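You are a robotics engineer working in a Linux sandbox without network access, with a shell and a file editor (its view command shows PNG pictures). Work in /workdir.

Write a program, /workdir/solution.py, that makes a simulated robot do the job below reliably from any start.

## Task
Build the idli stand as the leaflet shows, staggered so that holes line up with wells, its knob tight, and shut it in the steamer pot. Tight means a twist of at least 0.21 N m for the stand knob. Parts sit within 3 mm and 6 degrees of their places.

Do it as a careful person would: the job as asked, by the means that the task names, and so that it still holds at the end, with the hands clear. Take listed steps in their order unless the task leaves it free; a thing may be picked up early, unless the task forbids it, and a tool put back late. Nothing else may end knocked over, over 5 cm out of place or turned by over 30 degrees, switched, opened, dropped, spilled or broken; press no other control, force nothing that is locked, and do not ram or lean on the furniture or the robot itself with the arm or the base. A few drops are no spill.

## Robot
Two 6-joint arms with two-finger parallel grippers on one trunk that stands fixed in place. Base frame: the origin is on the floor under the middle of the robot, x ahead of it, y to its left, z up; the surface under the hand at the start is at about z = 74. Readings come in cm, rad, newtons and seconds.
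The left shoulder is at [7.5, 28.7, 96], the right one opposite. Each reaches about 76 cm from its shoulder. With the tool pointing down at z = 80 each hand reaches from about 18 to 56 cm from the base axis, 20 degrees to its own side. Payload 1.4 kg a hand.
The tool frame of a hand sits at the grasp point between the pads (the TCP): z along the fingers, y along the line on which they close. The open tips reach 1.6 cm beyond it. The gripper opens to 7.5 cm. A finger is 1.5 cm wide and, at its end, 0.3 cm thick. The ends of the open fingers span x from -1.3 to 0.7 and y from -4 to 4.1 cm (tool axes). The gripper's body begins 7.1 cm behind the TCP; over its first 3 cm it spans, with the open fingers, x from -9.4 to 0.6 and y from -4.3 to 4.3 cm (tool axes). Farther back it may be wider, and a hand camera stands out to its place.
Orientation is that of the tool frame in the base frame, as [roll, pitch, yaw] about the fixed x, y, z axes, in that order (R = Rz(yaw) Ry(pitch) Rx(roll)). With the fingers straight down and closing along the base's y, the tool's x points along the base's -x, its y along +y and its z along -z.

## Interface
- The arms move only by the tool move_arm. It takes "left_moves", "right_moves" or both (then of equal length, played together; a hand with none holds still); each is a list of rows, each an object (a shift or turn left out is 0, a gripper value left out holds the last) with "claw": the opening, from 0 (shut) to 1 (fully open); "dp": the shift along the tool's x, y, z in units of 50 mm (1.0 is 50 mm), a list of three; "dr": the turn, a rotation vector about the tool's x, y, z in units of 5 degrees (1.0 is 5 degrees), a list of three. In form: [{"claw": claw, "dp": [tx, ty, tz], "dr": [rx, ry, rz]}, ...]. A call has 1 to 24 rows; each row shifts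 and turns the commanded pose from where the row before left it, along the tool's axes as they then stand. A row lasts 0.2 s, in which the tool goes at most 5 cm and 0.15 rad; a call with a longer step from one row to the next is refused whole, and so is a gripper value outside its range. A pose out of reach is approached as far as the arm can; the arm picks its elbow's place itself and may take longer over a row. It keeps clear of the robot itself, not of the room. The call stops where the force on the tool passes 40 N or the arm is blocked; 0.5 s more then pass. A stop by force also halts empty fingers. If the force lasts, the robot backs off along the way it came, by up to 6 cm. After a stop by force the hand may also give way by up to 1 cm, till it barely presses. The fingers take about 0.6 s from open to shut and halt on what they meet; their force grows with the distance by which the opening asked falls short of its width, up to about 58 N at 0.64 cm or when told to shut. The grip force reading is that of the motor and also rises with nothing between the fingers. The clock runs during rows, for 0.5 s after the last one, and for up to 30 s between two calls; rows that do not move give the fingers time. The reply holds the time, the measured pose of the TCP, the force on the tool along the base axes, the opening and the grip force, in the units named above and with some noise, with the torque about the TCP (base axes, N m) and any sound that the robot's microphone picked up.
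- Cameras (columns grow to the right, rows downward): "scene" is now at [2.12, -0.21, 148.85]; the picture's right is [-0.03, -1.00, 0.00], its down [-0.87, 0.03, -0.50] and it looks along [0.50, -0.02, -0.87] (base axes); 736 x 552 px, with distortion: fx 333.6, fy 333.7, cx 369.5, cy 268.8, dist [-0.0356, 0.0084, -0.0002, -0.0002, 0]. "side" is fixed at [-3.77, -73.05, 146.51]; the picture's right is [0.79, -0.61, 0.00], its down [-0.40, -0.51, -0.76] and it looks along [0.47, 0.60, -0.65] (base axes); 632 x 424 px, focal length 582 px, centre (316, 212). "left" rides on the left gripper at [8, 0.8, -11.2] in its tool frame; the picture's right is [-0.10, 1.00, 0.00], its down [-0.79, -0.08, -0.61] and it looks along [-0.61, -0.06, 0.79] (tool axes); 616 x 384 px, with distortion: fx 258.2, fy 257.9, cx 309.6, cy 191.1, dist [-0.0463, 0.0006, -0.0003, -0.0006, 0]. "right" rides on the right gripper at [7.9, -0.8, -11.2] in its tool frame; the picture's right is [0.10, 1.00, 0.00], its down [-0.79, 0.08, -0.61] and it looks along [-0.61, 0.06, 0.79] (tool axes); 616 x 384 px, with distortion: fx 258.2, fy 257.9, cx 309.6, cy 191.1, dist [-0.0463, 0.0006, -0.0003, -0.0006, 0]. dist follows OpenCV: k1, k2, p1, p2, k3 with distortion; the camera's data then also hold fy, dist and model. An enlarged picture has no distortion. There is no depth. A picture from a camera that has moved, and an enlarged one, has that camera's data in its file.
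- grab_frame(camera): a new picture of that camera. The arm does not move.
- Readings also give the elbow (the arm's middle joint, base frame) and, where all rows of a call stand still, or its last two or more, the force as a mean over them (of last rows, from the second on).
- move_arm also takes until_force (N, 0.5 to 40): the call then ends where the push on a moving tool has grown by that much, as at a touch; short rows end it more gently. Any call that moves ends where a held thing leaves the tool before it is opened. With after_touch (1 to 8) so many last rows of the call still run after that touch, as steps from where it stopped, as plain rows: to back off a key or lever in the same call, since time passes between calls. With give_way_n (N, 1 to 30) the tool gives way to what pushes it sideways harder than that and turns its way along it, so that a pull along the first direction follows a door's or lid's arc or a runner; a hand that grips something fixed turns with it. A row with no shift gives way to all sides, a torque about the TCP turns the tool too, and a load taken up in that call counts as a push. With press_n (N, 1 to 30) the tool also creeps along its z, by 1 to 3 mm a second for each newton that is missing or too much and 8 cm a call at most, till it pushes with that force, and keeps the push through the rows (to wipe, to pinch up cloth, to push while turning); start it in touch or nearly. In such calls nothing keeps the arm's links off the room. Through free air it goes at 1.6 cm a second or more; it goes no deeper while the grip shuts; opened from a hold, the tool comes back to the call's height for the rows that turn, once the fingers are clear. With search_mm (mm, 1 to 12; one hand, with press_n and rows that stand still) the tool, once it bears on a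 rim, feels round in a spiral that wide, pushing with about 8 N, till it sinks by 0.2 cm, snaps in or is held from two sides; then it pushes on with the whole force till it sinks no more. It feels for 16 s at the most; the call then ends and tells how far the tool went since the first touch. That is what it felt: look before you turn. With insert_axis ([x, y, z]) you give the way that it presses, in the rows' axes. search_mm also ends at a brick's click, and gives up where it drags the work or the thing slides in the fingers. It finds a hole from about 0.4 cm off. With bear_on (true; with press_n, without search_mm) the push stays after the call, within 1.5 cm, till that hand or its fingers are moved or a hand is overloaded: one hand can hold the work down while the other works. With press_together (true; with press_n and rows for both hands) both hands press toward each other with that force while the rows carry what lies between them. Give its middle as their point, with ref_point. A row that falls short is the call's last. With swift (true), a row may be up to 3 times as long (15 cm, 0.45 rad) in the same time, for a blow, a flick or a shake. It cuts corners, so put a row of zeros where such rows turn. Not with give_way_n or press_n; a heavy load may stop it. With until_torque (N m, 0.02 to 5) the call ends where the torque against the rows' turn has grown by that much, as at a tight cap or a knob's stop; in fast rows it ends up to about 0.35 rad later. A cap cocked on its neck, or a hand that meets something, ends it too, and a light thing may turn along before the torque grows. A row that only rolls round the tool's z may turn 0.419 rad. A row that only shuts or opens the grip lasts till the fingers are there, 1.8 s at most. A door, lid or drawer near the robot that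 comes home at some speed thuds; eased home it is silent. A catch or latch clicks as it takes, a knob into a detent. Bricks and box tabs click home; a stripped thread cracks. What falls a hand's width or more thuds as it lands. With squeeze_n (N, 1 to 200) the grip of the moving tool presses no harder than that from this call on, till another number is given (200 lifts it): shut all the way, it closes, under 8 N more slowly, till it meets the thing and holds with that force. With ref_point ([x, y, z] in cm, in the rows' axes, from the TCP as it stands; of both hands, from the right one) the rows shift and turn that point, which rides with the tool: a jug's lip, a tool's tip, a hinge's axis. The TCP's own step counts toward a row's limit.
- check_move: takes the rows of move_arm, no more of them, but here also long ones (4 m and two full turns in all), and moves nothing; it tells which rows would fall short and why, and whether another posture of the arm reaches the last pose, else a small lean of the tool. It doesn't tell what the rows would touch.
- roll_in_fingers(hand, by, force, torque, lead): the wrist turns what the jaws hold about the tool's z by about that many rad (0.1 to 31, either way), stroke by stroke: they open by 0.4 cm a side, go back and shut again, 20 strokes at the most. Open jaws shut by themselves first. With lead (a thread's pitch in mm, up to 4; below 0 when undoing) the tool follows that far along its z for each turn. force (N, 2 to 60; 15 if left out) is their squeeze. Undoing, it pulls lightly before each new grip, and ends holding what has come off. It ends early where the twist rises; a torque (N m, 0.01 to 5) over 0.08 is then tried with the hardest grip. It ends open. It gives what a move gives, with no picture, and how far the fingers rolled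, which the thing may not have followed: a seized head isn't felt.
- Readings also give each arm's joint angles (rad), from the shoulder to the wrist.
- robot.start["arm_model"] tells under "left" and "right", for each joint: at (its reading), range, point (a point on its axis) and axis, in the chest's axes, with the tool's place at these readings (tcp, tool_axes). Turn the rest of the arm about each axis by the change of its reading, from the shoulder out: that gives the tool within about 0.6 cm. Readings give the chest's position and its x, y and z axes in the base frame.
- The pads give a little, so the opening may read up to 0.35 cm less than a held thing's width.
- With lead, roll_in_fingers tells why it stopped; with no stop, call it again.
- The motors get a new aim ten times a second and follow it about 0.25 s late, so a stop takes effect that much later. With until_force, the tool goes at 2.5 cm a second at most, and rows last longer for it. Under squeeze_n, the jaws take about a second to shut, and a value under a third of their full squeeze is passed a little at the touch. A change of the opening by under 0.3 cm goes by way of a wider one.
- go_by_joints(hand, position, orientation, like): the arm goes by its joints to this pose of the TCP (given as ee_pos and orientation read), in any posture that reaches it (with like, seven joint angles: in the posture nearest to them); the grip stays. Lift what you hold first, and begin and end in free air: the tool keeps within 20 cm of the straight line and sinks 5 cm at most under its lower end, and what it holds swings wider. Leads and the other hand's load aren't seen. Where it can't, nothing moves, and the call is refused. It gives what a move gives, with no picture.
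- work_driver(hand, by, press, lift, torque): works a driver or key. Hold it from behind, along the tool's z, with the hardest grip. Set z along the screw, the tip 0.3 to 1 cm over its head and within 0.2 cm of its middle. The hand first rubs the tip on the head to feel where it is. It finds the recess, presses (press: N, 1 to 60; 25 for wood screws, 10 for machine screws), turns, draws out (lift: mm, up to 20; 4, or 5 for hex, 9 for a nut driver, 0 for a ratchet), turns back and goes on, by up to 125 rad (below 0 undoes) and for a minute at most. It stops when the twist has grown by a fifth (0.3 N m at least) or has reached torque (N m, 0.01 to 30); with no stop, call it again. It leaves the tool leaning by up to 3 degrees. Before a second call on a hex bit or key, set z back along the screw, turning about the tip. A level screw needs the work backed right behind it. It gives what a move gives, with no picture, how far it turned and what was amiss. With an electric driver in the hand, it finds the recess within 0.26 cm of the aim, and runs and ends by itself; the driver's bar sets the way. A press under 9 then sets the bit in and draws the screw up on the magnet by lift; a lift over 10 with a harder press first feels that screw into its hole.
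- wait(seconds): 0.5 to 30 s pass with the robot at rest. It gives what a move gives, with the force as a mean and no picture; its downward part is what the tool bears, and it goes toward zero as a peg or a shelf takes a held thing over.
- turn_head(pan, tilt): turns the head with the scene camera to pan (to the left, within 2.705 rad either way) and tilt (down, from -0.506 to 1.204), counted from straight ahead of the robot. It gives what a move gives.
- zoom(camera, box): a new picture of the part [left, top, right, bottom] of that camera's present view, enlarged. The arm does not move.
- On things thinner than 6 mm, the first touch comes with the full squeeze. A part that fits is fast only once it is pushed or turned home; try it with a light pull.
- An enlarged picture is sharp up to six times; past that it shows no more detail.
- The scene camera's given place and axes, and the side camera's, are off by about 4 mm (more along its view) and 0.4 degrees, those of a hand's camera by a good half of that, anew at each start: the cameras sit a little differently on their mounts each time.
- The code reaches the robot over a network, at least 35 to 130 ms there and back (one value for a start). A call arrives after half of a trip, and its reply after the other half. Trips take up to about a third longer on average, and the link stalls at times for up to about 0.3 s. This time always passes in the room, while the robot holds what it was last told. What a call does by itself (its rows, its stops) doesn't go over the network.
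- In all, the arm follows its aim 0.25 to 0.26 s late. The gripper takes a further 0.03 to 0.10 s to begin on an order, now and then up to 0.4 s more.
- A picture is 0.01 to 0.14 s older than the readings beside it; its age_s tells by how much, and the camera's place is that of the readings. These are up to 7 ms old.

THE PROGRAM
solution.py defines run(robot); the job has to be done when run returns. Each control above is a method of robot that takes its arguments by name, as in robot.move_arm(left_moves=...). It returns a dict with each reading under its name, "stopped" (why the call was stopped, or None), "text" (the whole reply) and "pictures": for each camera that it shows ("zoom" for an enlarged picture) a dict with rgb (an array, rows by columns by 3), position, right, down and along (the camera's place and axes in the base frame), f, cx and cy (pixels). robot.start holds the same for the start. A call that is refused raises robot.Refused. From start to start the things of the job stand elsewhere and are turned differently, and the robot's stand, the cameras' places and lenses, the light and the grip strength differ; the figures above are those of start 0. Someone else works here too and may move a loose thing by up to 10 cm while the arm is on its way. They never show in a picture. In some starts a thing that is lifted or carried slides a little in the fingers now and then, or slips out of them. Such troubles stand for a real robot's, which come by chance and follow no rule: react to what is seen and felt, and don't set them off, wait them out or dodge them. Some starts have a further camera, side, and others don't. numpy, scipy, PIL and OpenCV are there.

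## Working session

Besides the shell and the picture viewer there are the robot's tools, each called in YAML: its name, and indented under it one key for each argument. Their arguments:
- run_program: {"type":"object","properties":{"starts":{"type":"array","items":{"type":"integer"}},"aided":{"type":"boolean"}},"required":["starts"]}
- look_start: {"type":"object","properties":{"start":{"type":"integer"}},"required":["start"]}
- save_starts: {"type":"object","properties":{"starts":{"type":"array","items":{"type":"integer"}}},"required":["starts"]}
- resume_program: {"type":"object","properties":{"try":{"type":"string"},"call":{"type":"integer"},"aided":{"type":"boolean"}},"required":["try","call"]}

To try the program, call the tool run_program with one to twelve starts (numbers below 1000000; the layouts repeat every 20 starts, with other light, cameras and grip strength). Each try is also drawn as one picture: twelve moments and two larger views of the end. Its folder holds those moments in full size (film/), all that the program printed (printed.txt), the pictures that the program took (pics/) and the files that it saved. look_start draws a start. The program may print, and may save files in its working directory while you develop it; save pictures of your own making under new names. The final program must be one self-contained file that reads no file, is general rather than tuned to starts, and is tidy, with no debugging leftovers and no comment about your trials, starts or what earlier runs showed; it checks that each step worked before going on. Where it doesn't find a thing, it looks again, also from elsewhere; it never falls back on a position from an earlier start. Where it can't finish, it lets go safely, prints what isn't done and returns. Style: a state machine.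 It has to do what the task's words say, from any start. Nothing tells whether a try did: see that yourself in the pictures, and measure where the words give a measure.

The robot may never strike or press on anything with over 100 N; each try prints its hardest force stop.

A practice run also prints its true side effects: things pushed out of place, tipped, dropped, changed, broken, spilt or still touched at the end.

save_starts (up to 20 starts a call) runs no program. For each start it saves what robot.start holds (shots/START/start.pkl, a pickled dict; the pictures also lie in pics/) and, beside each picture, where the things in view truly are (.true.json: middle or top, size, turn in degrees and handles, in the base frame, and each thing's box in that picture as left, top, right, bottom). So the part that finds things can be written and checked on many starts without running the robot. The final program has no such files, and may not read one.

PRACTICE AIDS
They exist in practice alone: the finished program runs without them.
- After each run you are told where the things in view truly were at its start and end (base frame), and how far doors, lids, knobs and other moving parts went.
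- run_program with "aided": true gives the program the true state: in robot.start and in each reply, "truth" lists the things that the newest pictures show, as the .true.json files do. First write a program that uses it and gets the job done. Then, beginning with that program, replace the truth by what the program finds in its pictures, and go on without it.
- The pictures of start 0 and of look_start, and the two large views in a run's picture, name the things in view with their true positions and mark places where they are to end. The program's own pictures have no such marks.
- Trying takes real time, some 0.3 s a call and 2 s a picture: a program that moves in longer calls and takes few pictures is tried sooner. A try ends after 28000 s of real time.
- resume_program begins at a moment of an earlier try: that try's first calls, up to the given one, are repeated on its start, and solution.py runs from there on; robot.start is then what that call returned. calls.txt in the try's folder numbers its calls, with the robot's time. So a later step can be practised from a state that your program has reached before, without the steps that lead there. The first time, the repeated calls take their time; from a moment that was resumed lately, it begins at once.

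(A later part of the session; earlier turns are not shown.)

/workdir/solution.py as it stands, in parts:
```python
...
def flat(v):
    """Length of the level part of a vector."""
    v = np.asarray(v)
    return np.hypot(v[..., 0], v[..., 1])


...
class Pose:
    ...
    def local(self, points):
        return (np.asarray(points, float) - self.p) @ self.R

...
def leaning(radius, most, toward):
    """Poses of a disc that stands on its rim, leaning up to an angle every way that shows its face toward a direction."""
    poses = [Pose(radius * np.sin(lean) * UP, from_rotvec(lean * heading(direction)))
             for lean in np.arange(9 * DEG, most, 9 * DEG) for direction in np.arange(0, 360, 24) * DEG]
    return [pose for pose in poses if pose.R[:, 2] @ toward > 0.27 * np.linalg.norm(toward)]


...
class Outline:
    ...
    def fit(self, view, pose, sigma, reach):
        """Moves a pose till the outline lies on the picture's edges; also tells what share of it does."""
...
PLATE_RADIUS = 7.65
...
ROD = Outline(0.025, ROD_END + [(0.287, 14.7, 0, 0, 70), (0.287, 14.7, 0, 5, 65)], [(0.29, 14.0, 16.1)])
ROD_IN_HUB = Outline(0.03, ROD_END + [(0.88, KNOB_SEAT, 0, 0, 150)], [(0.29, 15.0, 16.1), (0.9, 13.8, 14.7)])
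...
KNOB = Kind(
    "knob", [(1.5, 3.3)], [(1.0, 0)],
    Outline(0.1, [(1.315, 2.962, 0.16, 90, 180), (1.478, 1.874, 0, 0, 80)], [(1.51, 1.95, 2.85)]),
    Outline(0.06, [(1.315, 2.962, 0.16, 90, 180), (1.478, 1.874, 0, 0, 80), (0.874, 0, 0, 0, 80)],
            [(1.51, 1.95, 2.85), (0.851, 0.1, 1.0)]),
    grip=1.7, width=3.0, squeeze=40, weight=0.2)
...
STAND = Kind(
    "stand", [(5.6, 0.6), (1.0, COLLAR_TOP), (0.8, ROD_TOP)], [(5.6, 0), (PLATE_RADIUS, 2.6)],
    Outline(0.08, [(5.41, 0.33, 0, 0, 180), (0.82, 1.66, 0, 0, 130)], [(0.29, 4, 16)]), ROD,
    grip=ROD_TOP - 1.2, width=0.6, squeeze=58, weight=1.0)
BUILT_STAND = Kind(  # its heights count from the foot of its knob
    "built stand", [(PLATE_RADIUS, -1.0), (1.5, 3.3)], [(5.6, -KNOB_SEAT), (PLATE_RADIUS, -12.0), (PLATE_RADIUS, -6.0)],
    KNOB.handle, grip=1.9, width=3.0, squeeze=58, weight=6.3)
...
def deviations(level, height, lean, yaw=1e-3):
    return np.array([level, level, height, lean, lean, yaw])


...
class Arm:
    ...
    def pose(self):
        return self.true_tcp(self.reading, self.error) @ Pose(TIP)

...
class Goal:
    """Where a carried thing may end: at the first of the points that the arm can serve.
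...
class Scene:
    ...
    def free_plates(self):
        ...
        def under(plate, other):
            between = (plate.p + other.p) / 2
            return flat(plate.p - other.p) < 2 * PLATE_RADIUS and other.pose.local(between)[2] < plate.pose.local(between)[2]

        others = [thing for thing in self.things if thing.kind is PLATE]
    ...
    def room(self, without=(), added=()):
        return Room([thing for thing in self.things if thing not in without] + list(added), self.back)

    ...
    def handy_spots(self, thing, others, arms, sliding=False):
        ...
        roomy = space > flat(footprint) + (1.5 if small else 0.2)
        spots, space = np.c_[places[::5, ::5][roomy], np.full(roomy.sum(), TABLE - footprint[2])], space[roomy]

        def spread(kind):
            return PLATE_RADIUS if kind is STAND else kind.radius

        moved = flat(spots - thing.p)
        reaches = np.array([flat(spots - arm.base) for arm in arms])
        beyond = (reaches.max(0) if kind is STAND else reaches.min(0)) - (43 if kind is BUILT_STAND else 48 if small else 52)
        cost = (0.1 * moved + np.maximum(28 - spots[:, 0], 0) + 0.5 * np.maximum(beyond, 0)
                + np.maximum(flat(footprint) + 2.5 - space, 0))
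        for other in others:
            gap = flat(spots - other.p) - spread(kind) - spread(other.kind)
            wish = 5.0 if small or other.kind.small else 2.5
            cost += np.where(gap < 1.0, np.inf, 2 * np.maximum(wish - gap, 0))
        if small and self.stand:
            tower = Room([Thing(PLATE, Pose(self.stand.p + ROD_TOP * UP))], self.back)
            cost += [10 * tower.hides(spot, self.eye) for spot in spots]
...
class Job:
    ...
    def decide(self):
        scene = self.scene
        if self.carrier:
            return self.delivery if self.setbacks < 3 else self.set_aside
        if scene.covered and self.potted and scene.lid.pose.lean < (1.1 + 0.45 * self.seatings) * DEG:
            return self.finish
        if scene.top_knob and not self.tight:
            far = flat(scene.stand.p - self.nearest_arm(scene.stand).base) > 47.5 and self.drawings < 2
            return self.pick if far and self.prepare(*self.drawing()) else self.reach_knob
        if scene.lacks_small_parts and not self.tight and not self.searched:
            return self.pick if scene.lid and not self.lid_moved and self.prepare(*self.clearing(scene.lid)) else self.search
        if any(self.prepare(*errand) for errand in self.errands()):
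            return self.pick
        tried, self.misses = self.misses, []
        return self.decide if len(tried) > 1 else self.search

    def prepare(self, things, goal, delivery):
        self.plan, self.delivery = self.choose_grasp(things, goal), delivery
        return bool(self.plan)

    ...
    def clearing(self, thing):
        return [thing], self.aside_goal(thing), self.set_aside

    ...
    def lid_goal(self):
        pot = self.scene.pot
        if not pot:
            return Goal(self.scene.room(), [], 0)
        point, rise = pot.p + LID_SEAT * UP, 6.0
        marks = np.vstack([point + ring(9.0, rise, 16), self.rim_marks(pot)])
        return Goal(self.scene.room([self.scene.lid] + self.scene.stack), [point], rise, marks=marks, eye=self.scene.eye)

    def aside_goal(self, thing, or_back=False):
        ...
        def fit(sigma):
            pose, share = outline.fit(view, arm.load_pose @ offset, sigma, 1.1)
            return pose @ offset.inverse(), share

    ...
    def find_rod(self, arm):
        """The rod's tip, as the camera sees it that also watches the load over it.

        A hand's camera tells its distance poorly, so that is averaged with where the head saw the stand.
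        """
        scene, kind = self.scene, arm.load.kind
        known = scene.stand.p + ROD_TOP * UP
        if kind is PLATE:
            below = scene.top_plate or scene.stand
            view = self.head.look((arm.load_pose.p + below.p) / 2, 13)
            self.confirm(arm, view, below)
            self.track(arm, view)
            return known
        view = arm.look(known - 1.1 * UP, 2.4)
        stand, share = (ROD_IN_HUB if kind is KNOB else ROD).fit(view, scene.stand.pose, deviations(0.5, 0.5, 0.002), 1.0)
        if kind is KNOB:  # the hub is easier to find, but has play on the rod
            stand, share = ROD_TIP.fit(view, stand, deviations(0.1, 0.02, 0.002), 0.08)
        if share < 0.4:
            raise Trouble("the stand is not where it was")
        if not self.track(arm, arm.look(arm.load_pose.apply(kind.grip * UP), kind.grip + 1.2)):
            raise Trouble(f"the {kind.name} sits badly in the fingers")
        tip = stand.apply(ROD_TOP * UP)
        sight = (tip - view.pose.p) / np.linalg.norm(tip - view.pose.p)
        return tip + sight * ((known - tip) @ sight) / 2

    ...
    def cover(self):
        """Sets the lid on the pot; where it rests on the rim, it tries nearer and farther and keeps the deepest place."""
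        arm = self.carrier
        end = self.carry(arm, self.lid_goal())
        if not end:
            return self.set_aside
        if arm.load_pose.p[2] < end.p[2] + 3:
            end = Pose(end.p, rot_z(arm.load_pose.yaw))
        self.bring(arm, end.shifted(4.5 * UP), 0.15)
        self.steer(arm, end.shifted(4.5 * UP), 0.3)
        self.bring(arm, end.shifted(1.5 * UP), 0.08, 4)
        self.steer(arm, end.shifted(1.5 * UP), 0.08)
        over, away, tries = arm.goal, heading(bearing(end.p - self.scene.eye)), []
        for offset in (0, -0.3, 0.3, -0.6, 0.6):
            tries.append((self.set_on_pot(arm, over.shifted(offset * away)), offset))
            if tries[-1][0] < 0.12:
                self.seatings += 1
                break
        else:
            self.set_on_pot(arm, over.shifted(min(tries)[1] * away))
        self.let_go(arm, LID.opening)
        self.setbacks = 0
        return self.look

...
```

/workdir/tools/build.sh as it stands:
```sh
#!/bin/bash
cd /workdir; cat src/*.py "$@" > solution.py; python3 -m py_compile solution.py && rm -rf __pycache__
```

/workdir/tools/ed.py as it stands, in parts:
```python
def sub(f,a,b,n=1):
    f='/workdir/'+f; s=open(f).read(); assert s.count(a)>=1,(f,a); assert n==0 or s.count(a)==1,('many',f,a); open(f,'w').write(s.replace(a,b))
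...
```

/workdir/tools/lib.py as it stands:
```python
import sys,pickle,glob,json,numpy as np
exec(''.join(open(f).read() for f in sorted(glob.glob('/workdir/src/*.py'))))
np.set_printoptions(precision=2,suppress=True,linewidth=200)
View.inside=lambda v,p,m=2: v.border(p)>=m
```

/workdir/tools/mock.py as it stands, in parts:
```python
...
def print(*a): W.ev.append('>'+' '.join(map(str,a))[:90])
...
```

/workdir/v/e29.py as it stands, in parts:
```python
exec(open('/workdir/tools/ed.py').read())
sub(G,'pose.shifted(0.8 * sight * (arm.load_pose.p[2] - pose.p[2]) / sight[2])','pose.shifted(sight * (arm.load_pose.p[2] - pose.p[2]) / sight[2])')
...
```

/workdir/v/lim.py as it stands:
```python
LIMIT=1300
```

```bash
cd /workdir; diff -u v/src_029/e_plan.py src/e_plan.py; diff -u v/src_029/g_job.py src/g_job.py | head -60; cat v/reg.py; cat tools/runlib.py
```

```text
--- v/src_029/e_plan.py	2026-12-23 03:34:13.076834901 +0000
+++ src/e_plan.py	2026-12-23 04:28:56.723239089 +0000
@@ -3,10 +3,11 @@
 PLATFORM_FRONT, PLATFORM_TOP = 17.1, 90.4  # with the margin that the robot keeps from its own body
 TILTS = np.array([-14, -4, 6, 16, 25, 33, 40, 47, 55, 63, 71]) * DEG
 HEAVY_TILTS = np.array([6, 16, 25, 33, 40, 46, 49, 52, 53.5, 55, 58]) * DEG
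-SMALL_TILTS = np.r_[TILTS, 51 * DEG]
-LYING_TILTS = np.array([-32, -24, -14, 6, 20, 33, 40, 47]) * DEG
+CRAMPED_TILTS = np.array([-32, -24, 51]) * DEG
+LYING_TILTS = np.array([-42, -32, -24, -14, 6, 20, 33, 40, 47, 55, 63]) * DEG
 SWINGS = np.arange(-120, 121, 15) * DEG
 HOVER, CRUISE = 3.0, 93.0
+LYING_COST = 20.0
 
 
 def hand_balls(opening):
@@ -144,7 +145,7 @@
     def cost(self, arm, poses, balls):
         """How awkward the worst of the poses is; infinite where one can't be taken."""
         margin = min(arm.margin(pose) for pose in poses)
-        if margin < 0.06:
+        if margin < 0.06 or any(pose.R[2, 0] > np.sin(37 * DEG) for pose in poses):  # the gripper's body hangs too low
             return np.inf
         gap = min(self.clearance(arm, pose, balls) for pose in poses)
         if gap < 0.15:
@@ -206,32 +207,36 @@
         self.yaws, self.marks, self.eye = yaws, marks, eye
 
     @staticmethod
-    def postures(kind):
-        """How a thing may be put down, each with its awkwardness; a lying spacer is stood on an end if it can be."""
-        yield 20.0 * (kind is LYING_SPACER), Pose(np.zeros(3))
-        for lean in np.array([5, 12, 20]) * DEG if kind is LYING_SPACER else []:
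-            for way in (-1, 1):
-                yield 3 * lean, Pose((np.cos(lean) + 0.8 * np.sin(lean) - 0.76) * UP, rot_y(way * (np.pi / 2 - lean)))
+    def postures(kind, outward):
+        """How a thing may be put down, each with its awkwardness.
 
-    def best(self, arm, load):
-        """How awkward the best way is, and the poses in which the thing comes over its place and is let go."""
-        tip, balls = load.pose.inverse(), hand_balls(load.kind.opening)
-        for point in self.points:
-            drop = max(self.rod_top - rod_room(np.arccos(-tip.R[2, 2])) - point[2] - tip.p[2], 0)
-            radial = bearing(point - arm.base) + np.pi / 2 - bearing(tip.R[:, 1])
-            ways = []
-            for yaw, (cost, posture) in itertools.product(radial + SWINGS if self.yaws is None else self.yaws,
-                                                          self.postures(load.kind)):
+        A lying part is stood on an end if it can be, or else laid with its foot pointing outward.
+        """
+        yield (LYING_COST + 6 * (1 - np.cos(outward)) * (len(kind.feet) == 1) if kind.feet else 0.0), Pose(np.zeros(3))
+        for foot, lean in itertools.product(kind.feet, np.array([5, 12, 20]) * DEG):
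+            height = abs(foot) * np.cos(lean) + 0.8 * np.sin(lean) + kind.hull[:, 2].min()
+            yield 3 * lean * foot ** 2, Pose(height * UP, rot_y(np.copysign(np.pi / 2 - lean, foot)))
+
+    def ways(self, arm, load, point):
+        """How awkward each way to a point is, and the poses in which the thing comes over it and is let go."""
+        tip, balls, outward = load.pose.inverse(), hand_balls(load.kind.opening), bearing(point - arm.base)
+        drop = max(self.rod_top - rod_room(np.arccos(-tip.R[2, 2])) - point[2] - tip.p[2], 0)
+        for yaw in outward + np.pi / 2 - bearing(tip.R[:, 1]) + SWINGS if self.yaws is None else self.yaws:
+            for cost, posture in self.postures(load.kind, outward - yaw):
                 over, end = (Pose(point + height * UP, rot_z(yaw)) @ posture for height in (self.rise, drop))
                 poses = [end, over] + [Pose(point, rot_z(yaw + self.twist))] * bool(self.twist)
                 cost += self.room.cost(arm, [pose @ tip for pose in poses], balls)
                 if cost < np.inf and self.marks is not None:
                     cost += 8 * (1 - share_in_sight(arm, over @ tip, balls, self.marks, self.eye)) ** 2
-                ways.append((cost + 0.4 * drop + 2 * max(drop - 3, 0), over, end))
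-            way = min(ways, key=lambda way: way[0])
-            if way[0] < np.inf:
-                return way
-        return np.inf, None, None
+                yield cost + 0.4 * drop + 2 * max(drop - 3, 0), over, end
+
+    def best(self, arm, load):
+        best = np.inf, None, None
+        for point in self.points:
+            best = min([best, *self.ways(arm, load, point)], key=lambda way: way[0])
+            if best[0] < (LYING_COST if load.kind.feet else np.inf):
+                break
+        return best
 
 
 def hovering(thing, grasp):
@@ -243,15 +248,15 @@
     """All ways to take a thing, as awkwardness, arm and pose; a rod through it may stand up to a height."""
     kind, balls = thing.kind, hand_balls(thing.kind.opening)
     upright = thing.pose @ Pose(np.zeros(3), rot_z(-thing.pose.yaw))
-    tilts = {BUILT_STAND: HEAVY_TILTS, LYING_SPACER: LYING_TILTS}.get(kind, SMALL_TILTS if kind.small else TILTS)
-    cramped = kind.small and thing.p[0] < PLATFORM_FRONT + 7
-    swings = np.r_[SWINGS, SWINGS[1:] - 7.5 * DEG] if cramped else SWINGS
+    tilts, swings = HEAVY_TILTS if kind is BUILT_STAND else LYING_TILTS if kind.feet else TILTS, SWINGS
+    if kind.small and thing.p[0] < PLATFORM_FRONT + 7:
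+        tilts, swings = np.union1d(tilts, CRAMPED_TILTS), np.r_[SWINGS, SWINGS[1:] - 7.5 * DEG]
     for arm, tilt in itertools.product(arms, tilts):
         if flat(thing.p - arm.base) > 75 or thing.p[2] + kind.grip + rod_room(tilt) < rod_top:
             continue
         strain = 15 * max(kind.weight * np.sin(tilt) - 4.8, 0)  # more bends the wrist as far as if it were blocked
         lengthwise = thing.pose.yaw + np.array([0, np.pi])
-        for azimuth in lengthwise if kind is LYING_SPACER else bearing(thing.p - arm.base) + swings:
+        for azimuth in lengthwise if kind.feet else bearing(thing.p - arm.base) + swings:
             grasp = upright @ grasp_pose(kind.grip * UP, azimuth, tilt)
             cost = room.cost(arm, [grasp, hovering(thing, grasp)], balls)
             if cost < np.inf:
--- v/src_029/g_job.py	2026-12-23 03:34:13.077099146 +0000
+++ src/g_job.py	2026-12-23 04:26:56.753453377 +0000
@@ -119,7 +119,7 @@
             yield [scene.top_plate], self.stagger_goal(), self.restagger
         else:
             self.stagger = None
-            yield from (self.clearing(part) for part in scene.spacers if part.kind is LYING_SPACER)
+            yield from (self.clearing(part) for part in scene.small_parts if part.kind.feet)
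             yield from self.plate_errands() if scene.top_spacer else self.small_errands()
 
     def plate_errands(self):
@@ -315,7 +315,7 @@
             loose = np.sin(thing.pose.lean) * deviations(1, 1, 0.1) + doubt * deviations(0.6, 0.3, 0, 0)
             pose, share = kind.handle.fit(view, thing.pose, sigma + loose, 1.2 + doubt + np.sin(thing.pose.lean))
             if share > least:
-                return Pose(pose.p, thing.pose.R) if kind is LYING_SPACER else pose  # the fingers will turn that one
+                return Pose(pose.p, thing.pose.R) if kind.feet else pose  # the fingers will turn a lying part
         raise Trouble(f"the {kind.name} is not where it was")
 
     def close_on(self, arm, kind, squeeze):
exec(open('/workdir/tools/runlib.py').read())
import gc,re
for n in sys.argv[1:]:
    if not os.path.exists(f'runs/{n}/dev.pkl'): continue
    R=Run(n); L=open(f'runs/{n}/log.txt').read().split('\n'); bad=0
    for c in R.dev['states']:
        i=L.index('    state at call %d'%c); old=L[i+1].strip()
        try:
            j=replay(R,c); sc=j.scene
            new=' '.join(map(str,('scene tiers', sc.tiers, 'top_spacer', sc.top_spacer, 'covered', sc.covered, 'plates', len(sc.plates), 'spacers', len(sc.spacers), 'knob', bool(sc.knob))))
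        except Exception as e: new=repr(e)
        if new!=old: print(n,c,[(a,x,y) for a,x,y in zip(old.split()[:-1],old.split()[1:],new.split()[1:]) if x!=y] or new,[(t.kind.name,t.p.round(1)) for t in sc.small_parts],flush=True)
        del j; gc.collect()
    print(n,'done',len(R.dev['states']),flush=True)
exec(open('/workdir/tools/data.py').read())
import zlib,os
class Run:
    def __init__(s,name):
        s.d=f'/workdir/runs/{name}'; s.dev=pickle.loads(zlib.decompress(open(s.d+'/dev.pkl','rb').read())); s.fits=s.dev['fits']
        calls=[l.split() for l in open(s.d+'/calls.txt')]; pc=[int(c[0]) for c in calls if c[3] in('zoom','grab_frame')]
        files=sorted([f for f in os.listdir(s.d+'/pics') if f.endswith('.png') and not f.startswith('000')],key=lambda f:int(f.split('_')[0]))
        s.n=(len(pc),len(files)); s.files=dict(zip(pc[-len(files):] if s.dev['states'] and 'resumed' in name else pc,files))
    def view(s,f):
        p=s.d+'/pics/'+s.files[f['call']]; j=json.load(open(p[:-3]+'json')); j['rgb']=cv2.imread(p)[...,::-1]
        return View(j,Pose(f['vp'],f['vR']))
    def at(s,call,tag=''): return [f for f in s.fits if f['call']==call and tag in f['tag']]
def fpose(f): return Pose(f['p'],f['R'])
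def gpose(f): return Pose(f['gp'],f['gR'])
def show(run,call,k=1):
    F=run.at(call); v=run.view(F[0]); im=np.ascontiguousarray(np.clip(v.rgb,0,255).astype(np.uint8)); im=cv2.resize(im,None,fx=k,fy=k,interpolation=cv2.INTER_CUBIC); seen=set()
    for f in F:
        if f['tag'] in seen: continue
        seen.add(f['tag'])
        px=v.project(fpose(f).apply(HOLES)) if f['tag']=='holes' else eval(f['tag']).in_picture(v,fpose(f))[1]
        for x,y in px: cv2.circle(im,(int(round((x+.5)*k*8-4)),int(round((y+.5)*k*8-4))),12,(0,255,0) if len(seen)==1 else (255,0,0),-1,cv2.LINE_AA,3)
    return im[::-1,::-1] if v.pose.R[2,1]>0 else im
class ReplayHead:
    """serves the recorded head pictures of the survey that began at a call"""
    def __init__(s,run,call):
        st=run.dev['states'][call]; s.level=Pose(*st['level']); s.pics=[]; c=call+1
        while c in run.files and c<call+30:
            p=run.d+'/pics/'+run.files[c]; j=json.load(open(p[:-3]+'json')); j['rgb']=cv2.imread(p)[...,::-1]; s.pics.append(View(j,s.level@picture_pose(j))); c+=1
        s.lens=View(run.dev['start']['pictures']['scene'],Pose(*st['lens'])); s.k=0; s.asked=0
    def look(s,point=None,radius=None):
        s.k+=1; s.asked+=1
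        if s.k<=4: return s.pics[s.k-1]
        ok=[v for v in s.pics if v.pose.p[2]>140 and v.inside(v.project(point),.8*min(radius*v.scale(point),270))]
        return max(ok,key=lambda v:v.focal[0]) if ok else s.pics[0]
class Stub:
    def __init__(s,start): s.start=start
def replay(run,call):
    st=run.dev['states'][call]; job=Job(Stub(run.dev['start'])); P=lambda t:t and Pose(*t); K={k.name:k for k in (LYING_KNOB, LYING_SPACER,SPACER,PLATE,KNOB,LID,STAND,BUILT_STAND)}
    job.head=ReplayHead(run,call); job.back,job.stagger=st['back'],P(st['stagger']); vars(job).update(st['flags']); job.uncalibrated=[]
    job.delivery=st['delivery'] and getattr(job,st['delivery'],None); job.taken=st['taken'] and Thing(K[st['taken'][0]],P(st['taken'][1]))
    for a,d in zip(job.arms,st['arms']):
        vars(a).update(d); a.aim,a.goal,a.reading=P(d['aim']),P(d['goal']),P(d['reading']); a.load=d['load'] and Thing(K[d['load'][0]],P(d['load'][1])); a.allows=lambda poses:True
    job.scene=Scene(job.head,job.back); job.scene.overviews=ReplayHead(run,min(run.dev["states"])).pics[:1]+job.scene.overviews; return job
```

```bash
cd /workdir; cat tools/data.py | head -20; for r in runs/*_start193 runs/*_start153 runs/*_start173 runs/*_start133; do [ -f $r/log.txt ] && { echo $r; grep -A14 -m1 '^    lying spacer .*->' $r/log.txt | grep -v ' fit ' | cut -c1-200; }; done
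```

```text
exec(open('/workdir/tools/lib.py').read())
STARTS=[20,21,23,25,26,28,32,35]
def load(s): return pickle.load(open(f'/workdir/runs/017_start{s}/data.pkl','rb'))
def view_of(d,by=None):
    rgb=cv2.imdecode(d['png'],1) if 'png' in d else d['rgb']
    pose=Pose(d['p'],d['R'])
    return View(dict(rgb=rgb,f=d['f'],fy=d['fy'],cx=d['cx'],cy=d['cy'],dist=d['dist']),pose if by is None else by@pose)
def level_of(D):
    l=[d for d in D if d['tag']=='level'][0]; return Pose(l['p'],l['R'])
def sheet(ims,cols,w,out,labels=None):
    o=[]
    for i,im in enumerate(ims):
        im=np.clip(im,0,255).astype(np.uint8)
        if im.ndim==2: im=np.dstack([im]*3)
        s=w/im.shape[1]; im=cv2.resize(np.ascontiguousarray(im[...,::-1]),(w,int(im.shape[0]*s)),interpolation=cv2.INTER_AREA if s<1 else cv2.INTER_CUBIC)
        if labels: cv2.putText(im,str(labels[i]),(4,16),0,0.5,(0,255,255),1)
        o.append(im)
    rows=[]
    for i in range(0,len(o),cols):
        g=o[i:i+cols]; h=max(a.shape[0] for a in g); R=np.zeros((h,w*cols,3),np.uint8)
runs/029_start193
    lying spacer [ 40.52 -43.59  74.97] right [  37.44  -20.43   74.8  -115.64  -31.92] -> set_aside
    settle 170 [ 40.89 -43.01  77.62] lag [ 0.18 -0.06  0.18 -0.21 -0.13 -0.08] F [-1.3  1.6  1.4] T [-0.02  0.08 -0.01] trim [0. 0. 0.]
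    sight lying spacer [ 40.48 -44.14  74.68] off [-0.04 -0.54 -0.29] 
    slide 172 [ 41.07 -43.58  75.45] lag [-0.04 -0.03  0.06  0.04 -0.28  0.35] F [-1.4  2.   1.6] T [ 0.05  0.03 -0.01]
    slide 173 [ 41.02 -43.64  74.47] lag [ 0.    0.03  0.03 -0.    0.04 -0.1 ] F [0.1 1.1 1.4] T [ 0.03  0.08 -0.04]
    settle 173 [ 41.02 -43.64  74.47] lag [ 0.    0.03  0.03 -0.    0.04 -0.1 ] F [0.1 1.1 1.4] T [ 0.03  0.08 -0.04] trim [ 0.07 -0.03  0.1 ]
    grip 174 opening 1.43 [ 41.15 -43.7   74.56] lag [-0.13  0.09 -0.05  0.16  0.67 -0.13] F [-0.3 -0.4  1. ] T [-0.05  0.12 -0.02]
    bear 0.2 174 [ 41.15 -43.7   74.56] lag [-0.13  0.09 -0.05  0.16  0.67 -0.13] F [-0.3 -0.4  1. ] T [-0.05  0.12 -0.02]
== set_aside call 174 t 139 real 375 cpu 26
    slide 175 [ 41.03 -43.48  77.49] lag [-0.   -0.13  0.02 -0.27 -0.01 -0.21] F [ 0.5 -1.  -2.2] T [-0.04 -0.06  0.03]
    settle 177 [ 34.87 -48.83  77.47] lag [ 0.14  0.1  -0.04  0.08  0.19 -0.14] F [0.1 1.  2.1] T [ 0.05  0.12 -0.04] trim [0. 0. 0.]
    slide 178 [ 34.88 -48.68  75.12] lag [ 0.13 -0.06  0.01  0.17 -0.17  0.15] F [-0.9 -0.8  3.6] T [0.08 0.12 0.04]
    settle 178 [ 34.88 -48.68  75.12] lag [ 0.13 -0.06  0.01  0.17 -0.17  0.15] F [-0.9 -0.8  3.6] T [0.08 0.12 0.04] trim [0. 0. 0.]
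    slide 179 [ 34.99 -48.86  74.32] lag [0.01 0.12 0.02 0.08 0.35 0.08] F [-1.9  3.2  2.9] T [-0.1  -0.08 -0.05]
runs/025_start153
    lying spacer [ 40.19 -43.77  74.96] right [ 36.83 -22.05  74.36  65.68  39.93] -> set_aside
    settle 150 [ 40.29 -43.8   77.33] lag [-0.15 -0.01  0.03  0.28  0.15 -0.07] F [ 0.  -0.3 -0.1] T [-0.02  0.03  0.02] trim [0. 0. 0.]
    sight lying spacer [ 40.02 -44.33  74.65] off [-0.17 -0.56 -0.31] 
    slide 152 [ 39.9  -44.32  74.97] lag [ 0.07 -0.06  0.08  0.04 -0.24 -0.17] F [ 0.6 -0.2  2.9] T [ 0.    0.08 -0.02]
    slide 153 [ 39.86 -44.3   73.96] lag [ 0.11 -0.07  0.09 -0.1  -0.24  0.16] F [-0.8 -0.2  1.5] T [0.02 0.09 0.01]
    settle 153 [ 39.86 -44.3   73.96] lag [ 0.11 -0.07  0.09 -0.1  -0.24  0.16] F [-0.8 -0.2  1.5] T [0.02 0.09 0.01] trim [-0.   -0.02  0.04]
    grip 154 opening 1.40 [ 39.79 -44.2   73.93] lag [ 0.18 -0.18  0.12 -0.59 -0.27  0.17] F [ 0.   2.2 -0.3] T [-0.03  0.   -0.08]
    bear 0.2 154 [ 39.79 -44.2   73.93] lag [ 0.18 -0.18  0.12 -0.59 -0.27  0.17] F [ 0.   2.2 -0.3] T [-0.03  0.   -0.08]
== set_aside call 154 t 134 real 346 cpu 22
    slide 155 [ 39.92 -44.29  77.04] lag [ 0.05 -0.09  0.01 -0.17  0.04 -0.2 ] F [ 1.6 -0.2 -1.6] T [ 0.01 -0.06 -0.02]
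    settle 157 [ 33.05 -46.11  77.99] lag [ 0.08 -0.1   0.05  0.08  0.23 -0.07] F [-1.2  2.6  1.4] T [0.   0.06 0.03] trim [0. 0. 0.]
    slide 158 [ 33.12 -46.09  75.66] lag [ 0.01 -0.11  0.07 -0.14 -0.2  -0.15] F [-3.2  3.6  0.8] T [0.06 0.01 0.01]
    settle 158 [ 33.12 -46.09  75.66] lag [ 0.01 -0.11  0.07 -0.14 -0.2  -0.15] F [-3.2  3.6  0.8] T [0.06 0.01 0.01] trim [0. 0. 0.]
    slide 159 [ 33.16 -46.13  75.16] lag [-0.02 -0.07 -0.23 -0.18 -0.05 -0.29] F [ 1.7 -2.5 -0.7] T [-0.04  0.01 -0.01]
runs/026_start173
    lying spacer [ 40.89 -44.15  74.97] right [  37.98  -21.06   74.8  -115.26  -32.  ] -> set_aside
    settle 166 [ 41.31 -43.53  77.62] lag [ 0.14 -0.1   0.18  0.02 -0.3  -0.07] F [-1.3  1.8  1.4] T [-0.03  0.01 -0.01] trim [0. 0. 0.]
    sight lying spacer [ 40.43 -44.4   74.55] off [-0.47 -0.25 -0.42] 
    slide 168 [ 40.99 -43.89  75.31] lag [-0.02  0.01  0.08 -0.11  0.2  -0.02] F [0.7 0.2 1.8] T [ 0.02  0.09 -0.03]
    slide 169 [ 40.91 -43.75  74.37] lag [ 0.06 -0.13  0.01 -0.29 -0.35 -0.07] F [-2.9  1.3  3.5] T [ 0.    0.09 -0.04]
    settle 169 [ 40.91 -43.75  74.37] lag [ 0.06 -0.13  0.01 -0.29 -0.35 -0.07] F [-2.9  1.3  3.5] T [ 0.    0.09 -0.04] trim [ 0.07 -0.03  0.11]
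    grip 170 opening 1.41 [ 41.15 -43.95  74.37] lag [-0.17  0.07  0.02  0.17  0.14  0.17] F [-1.1  0.  -0.3] T [-0.02  0.01 -0.01]
    bear 0.2 170 [ 41.15 -43.95  74.37] lag [-0.17  0.07  0.02  0.17  0.14  0.17] F [-1.1  0.  -0.3] T [-0.02  0.01 -0.01]
== set_aside call 170 t 130 real 400 cpu 23
    slide 171 [ 41.   -43.85  77.46] lag [-0.03 -0.03 -0.07 -0.06  0.06  0.17] F [ 1.6 -0.3 -2.1] T [-0.04 -0.04  0.01]
    settle 173 [ 35.05 -48.72  77.35] lag [ 0.   -0.03  0.01  0.22 -0.16 -0.24] F [-0.2 -0.2  2.2] T [0.05 0.1  0.01] trim [0. 0. 0.]
    slide 174 [ 35.07 -48.74  75.02] lag [-0.02 -0.01  0.04 -0.23 -0.07  0.09] F [-0.4  0.1  2.4] T [0.03 0.05 0.  ]
    settle 174 [ 35.07 -48.74  75.02] lag [-0.02 -0.01  0.04 -0.23 -0.07  0.09] F [-0.4  0.1  2.4] T [0.03 0.05 0.  ] trim [0. 0. 0.]
    slide 175 [ 35.14 -48.72  74.4 ] lag [-0.09 -0.03 -0.13  0.39  0.32 -0.08] F [-0.5  0.   3. ] T [0.07 0.05 0.02]
runs/024_start133
    lying spacer [ 40.25 -44.2   74.97] right [ 37.06 -22.6   74.37  66.37  39.93] -> set_aside
    settle 148 [ 40.44 -44.21  77.35] lag [-0.23 -0.03  0.03  0.38  0.29 -0.14] F [0.1 0.7 1.2] T [0.02 0.03 0.01] trim [0. 0. 0.]
== recover call 149 t 137 real 593 cpu 36 the lying spacer is not where it was
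    bear 0.0 149 [ 40.39 -44.28  77.35] lag [-0.18  0.04  0.02  0.4   0.31 -0.21] F [0.1 0.7 1.2] T [0.02 0.03 0.01]
    release 150 opening 5.26 [ 40.3  -44.27  77.46] lag [-0.09  0.02 -0.08 -0.11 -0.1  -0.07] F [-1.4  1.7 -0.1] T [-0.02  0.    0.  ]
== look call 150 t 138 real 594 cpu 36
    state at call 152
    scene tiers 0 top_spacer False covered False plates 4 spacers 4 knob True
       lying spacer [ 32.6  -43.7   74.96] yaw 42 lean 0.0
== pick call 169 t 145 real 623 cpu 39
    lying spacer [ 32.6  -43.7   74.96] right [  30.21  -25.91   74.79 -112.57  -31.98] -> set_aside
    settle 172 [ 33.05 -43.02  77.57] lag [ 0.11 -0.18  0.22 -0.19 -0.38  0.09] F [ 0.4 -1.6 -0.9] T [-0.02  0.05  0.03] trim [-0.06  0.32  0.01]
    sight lying spacer [ 32.54 -44.11  74.81] off [-0.05 -0.41 -0.15] 
```

```bash
cd /workdir; cat tools/embed.py; cat v/exp_inject.py; ls runs | tail -40; ls runs | grep -i resum
```

```text
import sys,pickle,base64,zlib,numpy as np
st=pickle.load(open(sys.argv[1],'rb')); s=pickle.load(open(f'/workdir/shots/{sys.argv[2]}/start.pkl','rb'))
for p in s['pictures'].values(): p['rgb']=np.zeros_like(p['rgb'])
print('import base64,zlib,pickle\nSTATE,START=pickle.loads(zlib.decompress(base64.b64decode(%r)))'%base64.b64encode(zlib.compress(pickle.dumps((st,s)))))

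# practice experiment: let a part go on its way now and then, and make way with the stand once
LEFT = [2]; RNG = []
def rng(job):
    if not RNG: RNG.append(np.random.default_rng(int(abs(job.arms[0].error[3]) * 1e7)))
    return RNG[0]
_carry = Job.carry
def carry(self, arm, goal):
    kind = arm.load.kind
    if self.delivery != self.set_aside and LEFT[0] and rng(self).random() < {PLATE: .22, SPACER: .06, KNOB: .15, LID: .6}.get(kind, 0):
        over = goal.best(arm, arm.load)[1]
        self.withdraw(arm)
        path = over and self.route(arm, arm.tip_for(over), None)
        if path:
            LEFT[0] -= 1
            k = max(min(int(rng(self).uniform(0.0, 1.2) * len(path)), len(path)), 2)
            arm.follow(path[:k - 1])
            log('    DROP', kind.name, 'row', k, 'of', len(path), arm.load_pose.p)
            arm.load, arm.weight = None, 0.0
            arm.follow([path[k - 1]] * 4, kind.opening)
            raise Trouble('dropped on purpose')
    return _carry(self, arm, goal)
Job.carry = carry
_decide = Job.decide; MOVED = []
def decide(self):
    sc = self.scene
    if not self.carrier and not MOVED and sc.stand and sc.top_spacer and rng(self).random() < 0.1:
        MOVED.append(1); log('    CLEAR STAND tiers', sc.tiers)
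        if self.prepare(*self.clearing(sc.stand)): return self.pick
    return _decide(self)
Job.decide = decide
025_start153
026_start142
026_start143
026_start144
026_start148
026_start150
026_start151
026_start152
026_start155
026_start156
026_start157
026_start159
026_start173
027_start143
027_start155
027_start157
028_start160
028_start161
028_start163
028_start165
028_start166
028_start167
028_start168
028_start169
028_start174
028_start175
028_start176
028_start177
029_start181
029_start182
029_start183
029_start184
029_start187
029_start190
029_start192
029_start193
029_start195
029_start197
029_start198
029_start199
```

```bash
cd /workdir; awk 'length>120 {print FILENAME": "FNR": "length}' src/*.py; python3 -m pyflakes solution.py 2>&1 | head; python3 - <<'E'
import re,ast
s=open('solution.py').read()
t=ast.parse(s)
names=set()
for n in ast.walk(t):
    if isinstance(n,(ast.FunctionDef,ast.ClassDef)): names.add(n.name)
    if isinstance(n,ast.Name) and isinstance(n.ctx,ast.Store): names.add(n.id)
    if isinstance(n,ast.Attribute) and isinstance(n.ctx,ast.Store): names.add(n.attr)
for k in sorted(names):
    if len(re.findall(r'\b'+re.escape(k)+r'\b',s))<2: print('unused',k)
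E
cat tools/ed.py
```

```text
src/a_core.py: 117: 122
src/f_scene.py: 279: 125
src/f_scene.py: 336: 125
src/g_job.py: 91: 125
src/g_job.py: 242: 121
src/g_job.py: 454: 122
src/g_job.py: 579: 122
python3.13: No module named pyflakes
unused __matmul__
unused run
def sub(f,a,b,n=1):
    f='/workdir/'+f; s=open(f).read(); assert s.count(a)>=1,(f,a); assert n==0 or s.count(a)==1,('many',f,a); open(f,'w').write(s.replace(a,b))
def between(f,a,b,new):
    f='/workdir/'+f; s=open(f).read(); i=s.index(a); j=s.index(b,i); open(f,'w').write(s[:i]+new+s[j:])
A,B,C,D,E,F,G=['src/'+n+'.py' for n in 'a_core b_vision c_things d_arm e_plan f_scene g_job'.split()]
```

```bash
cd /workdir; cp -r src v/src_pre030; cat > v/ed10.py <<'E'
exec(open('/workdir/tools/ed.py').read())
sub(A,'''    """Poses of a disc that stands on its rim, leaning up to an angle every way that shows its face toward a direction."""''',
 '''    """Poses of a disc on its rim that lean by an angle at most and show their face toward a direction."""''')
sub(F,'''            between = (plate.p + other.p) / 2
            return flat(plate.p - other.p) < 2 * PLATE_RADIUS and other.pose.local(between)[2] < plate.pose.local(between)[2]
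''','''            between, overlap = (plate.p + other.p) / 2, flat(plate.p - other.p) < 2 * PLATE_RADIUS
            return overlap and other.pose.local(between)[2] < plate.pose.local(between)[2]
''')
sub(F,'''        beyond = (reaches.max(0) if kind is STAND else reaches.min(0)) - (43 if kind is BUILT_STAND else 48 if small else 52)
''','''        easy_reach = 43 if kind is BUILT_STAND else 48 if small else 52
        beyond = (reaches.max(0) if kind is STAND else reaches.min(0)) - easy_reach
''')
sub(G,'''            return self.pick if scene.lid and not self.lid_moved and self.prepare(*self.clearing(scene.lid)) else self.search
''','''            under_lid = scene.lid and not self.lid_moved
            return self.pick if under_lid and self.prepare(*self.clearing(scene.lid)) else self.search
''')
sub(G,'''        return Goal(self.scene.room([self.scene.lid] + self.scene.stack), [point], rise, marks=marks, eye=self.scene.eye)
''','''        room = self.scene.room([self.scene.lid] + self.scene.stack)
        return Goal(room, [point], rise, marks=marks, eye=self.scene.eye)
''')
sub(G,'''        stand, share = (ROD_IN_HUB if kind is KNOB else ROD).fit(view, scene.stand.pose, deviations(0.5, 0.5, 0.002), 1.0)
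''','''        outline = ROD_IN_HUB if kind is KNOB else ROD
        stand, share = outline.fit(view, scene.stand.pose, deviations(0.5, 0.5, 0.002), 1.0)
''')
sub(G,'''        """Sets the lid on the pot; where it rests on the rim, it tries nearer and farther and keeps the deepest place."""''',
'''        """Sets the lid on the pot; where it rests on the rim, it tries nearer and farther for the deepest place."""''')
E
python3 v/ed10.py; tools/build.sh; awk 'length>120 {print FILENAME": "FNR": "length}' solution.py; (time python3 v/reg.py 029_start181 029_start199) 2>&1 | tail -20
```

```text
029_start181 done 14
029_start199 done 15

real	1m23.066s
user	1m2.438s
sys	0m1.330s
```

```bash
cd /workdir; cp -r src v/src_030; tools/build.sh v/lim.py tools/spy.py
```

```text
(no output)
```

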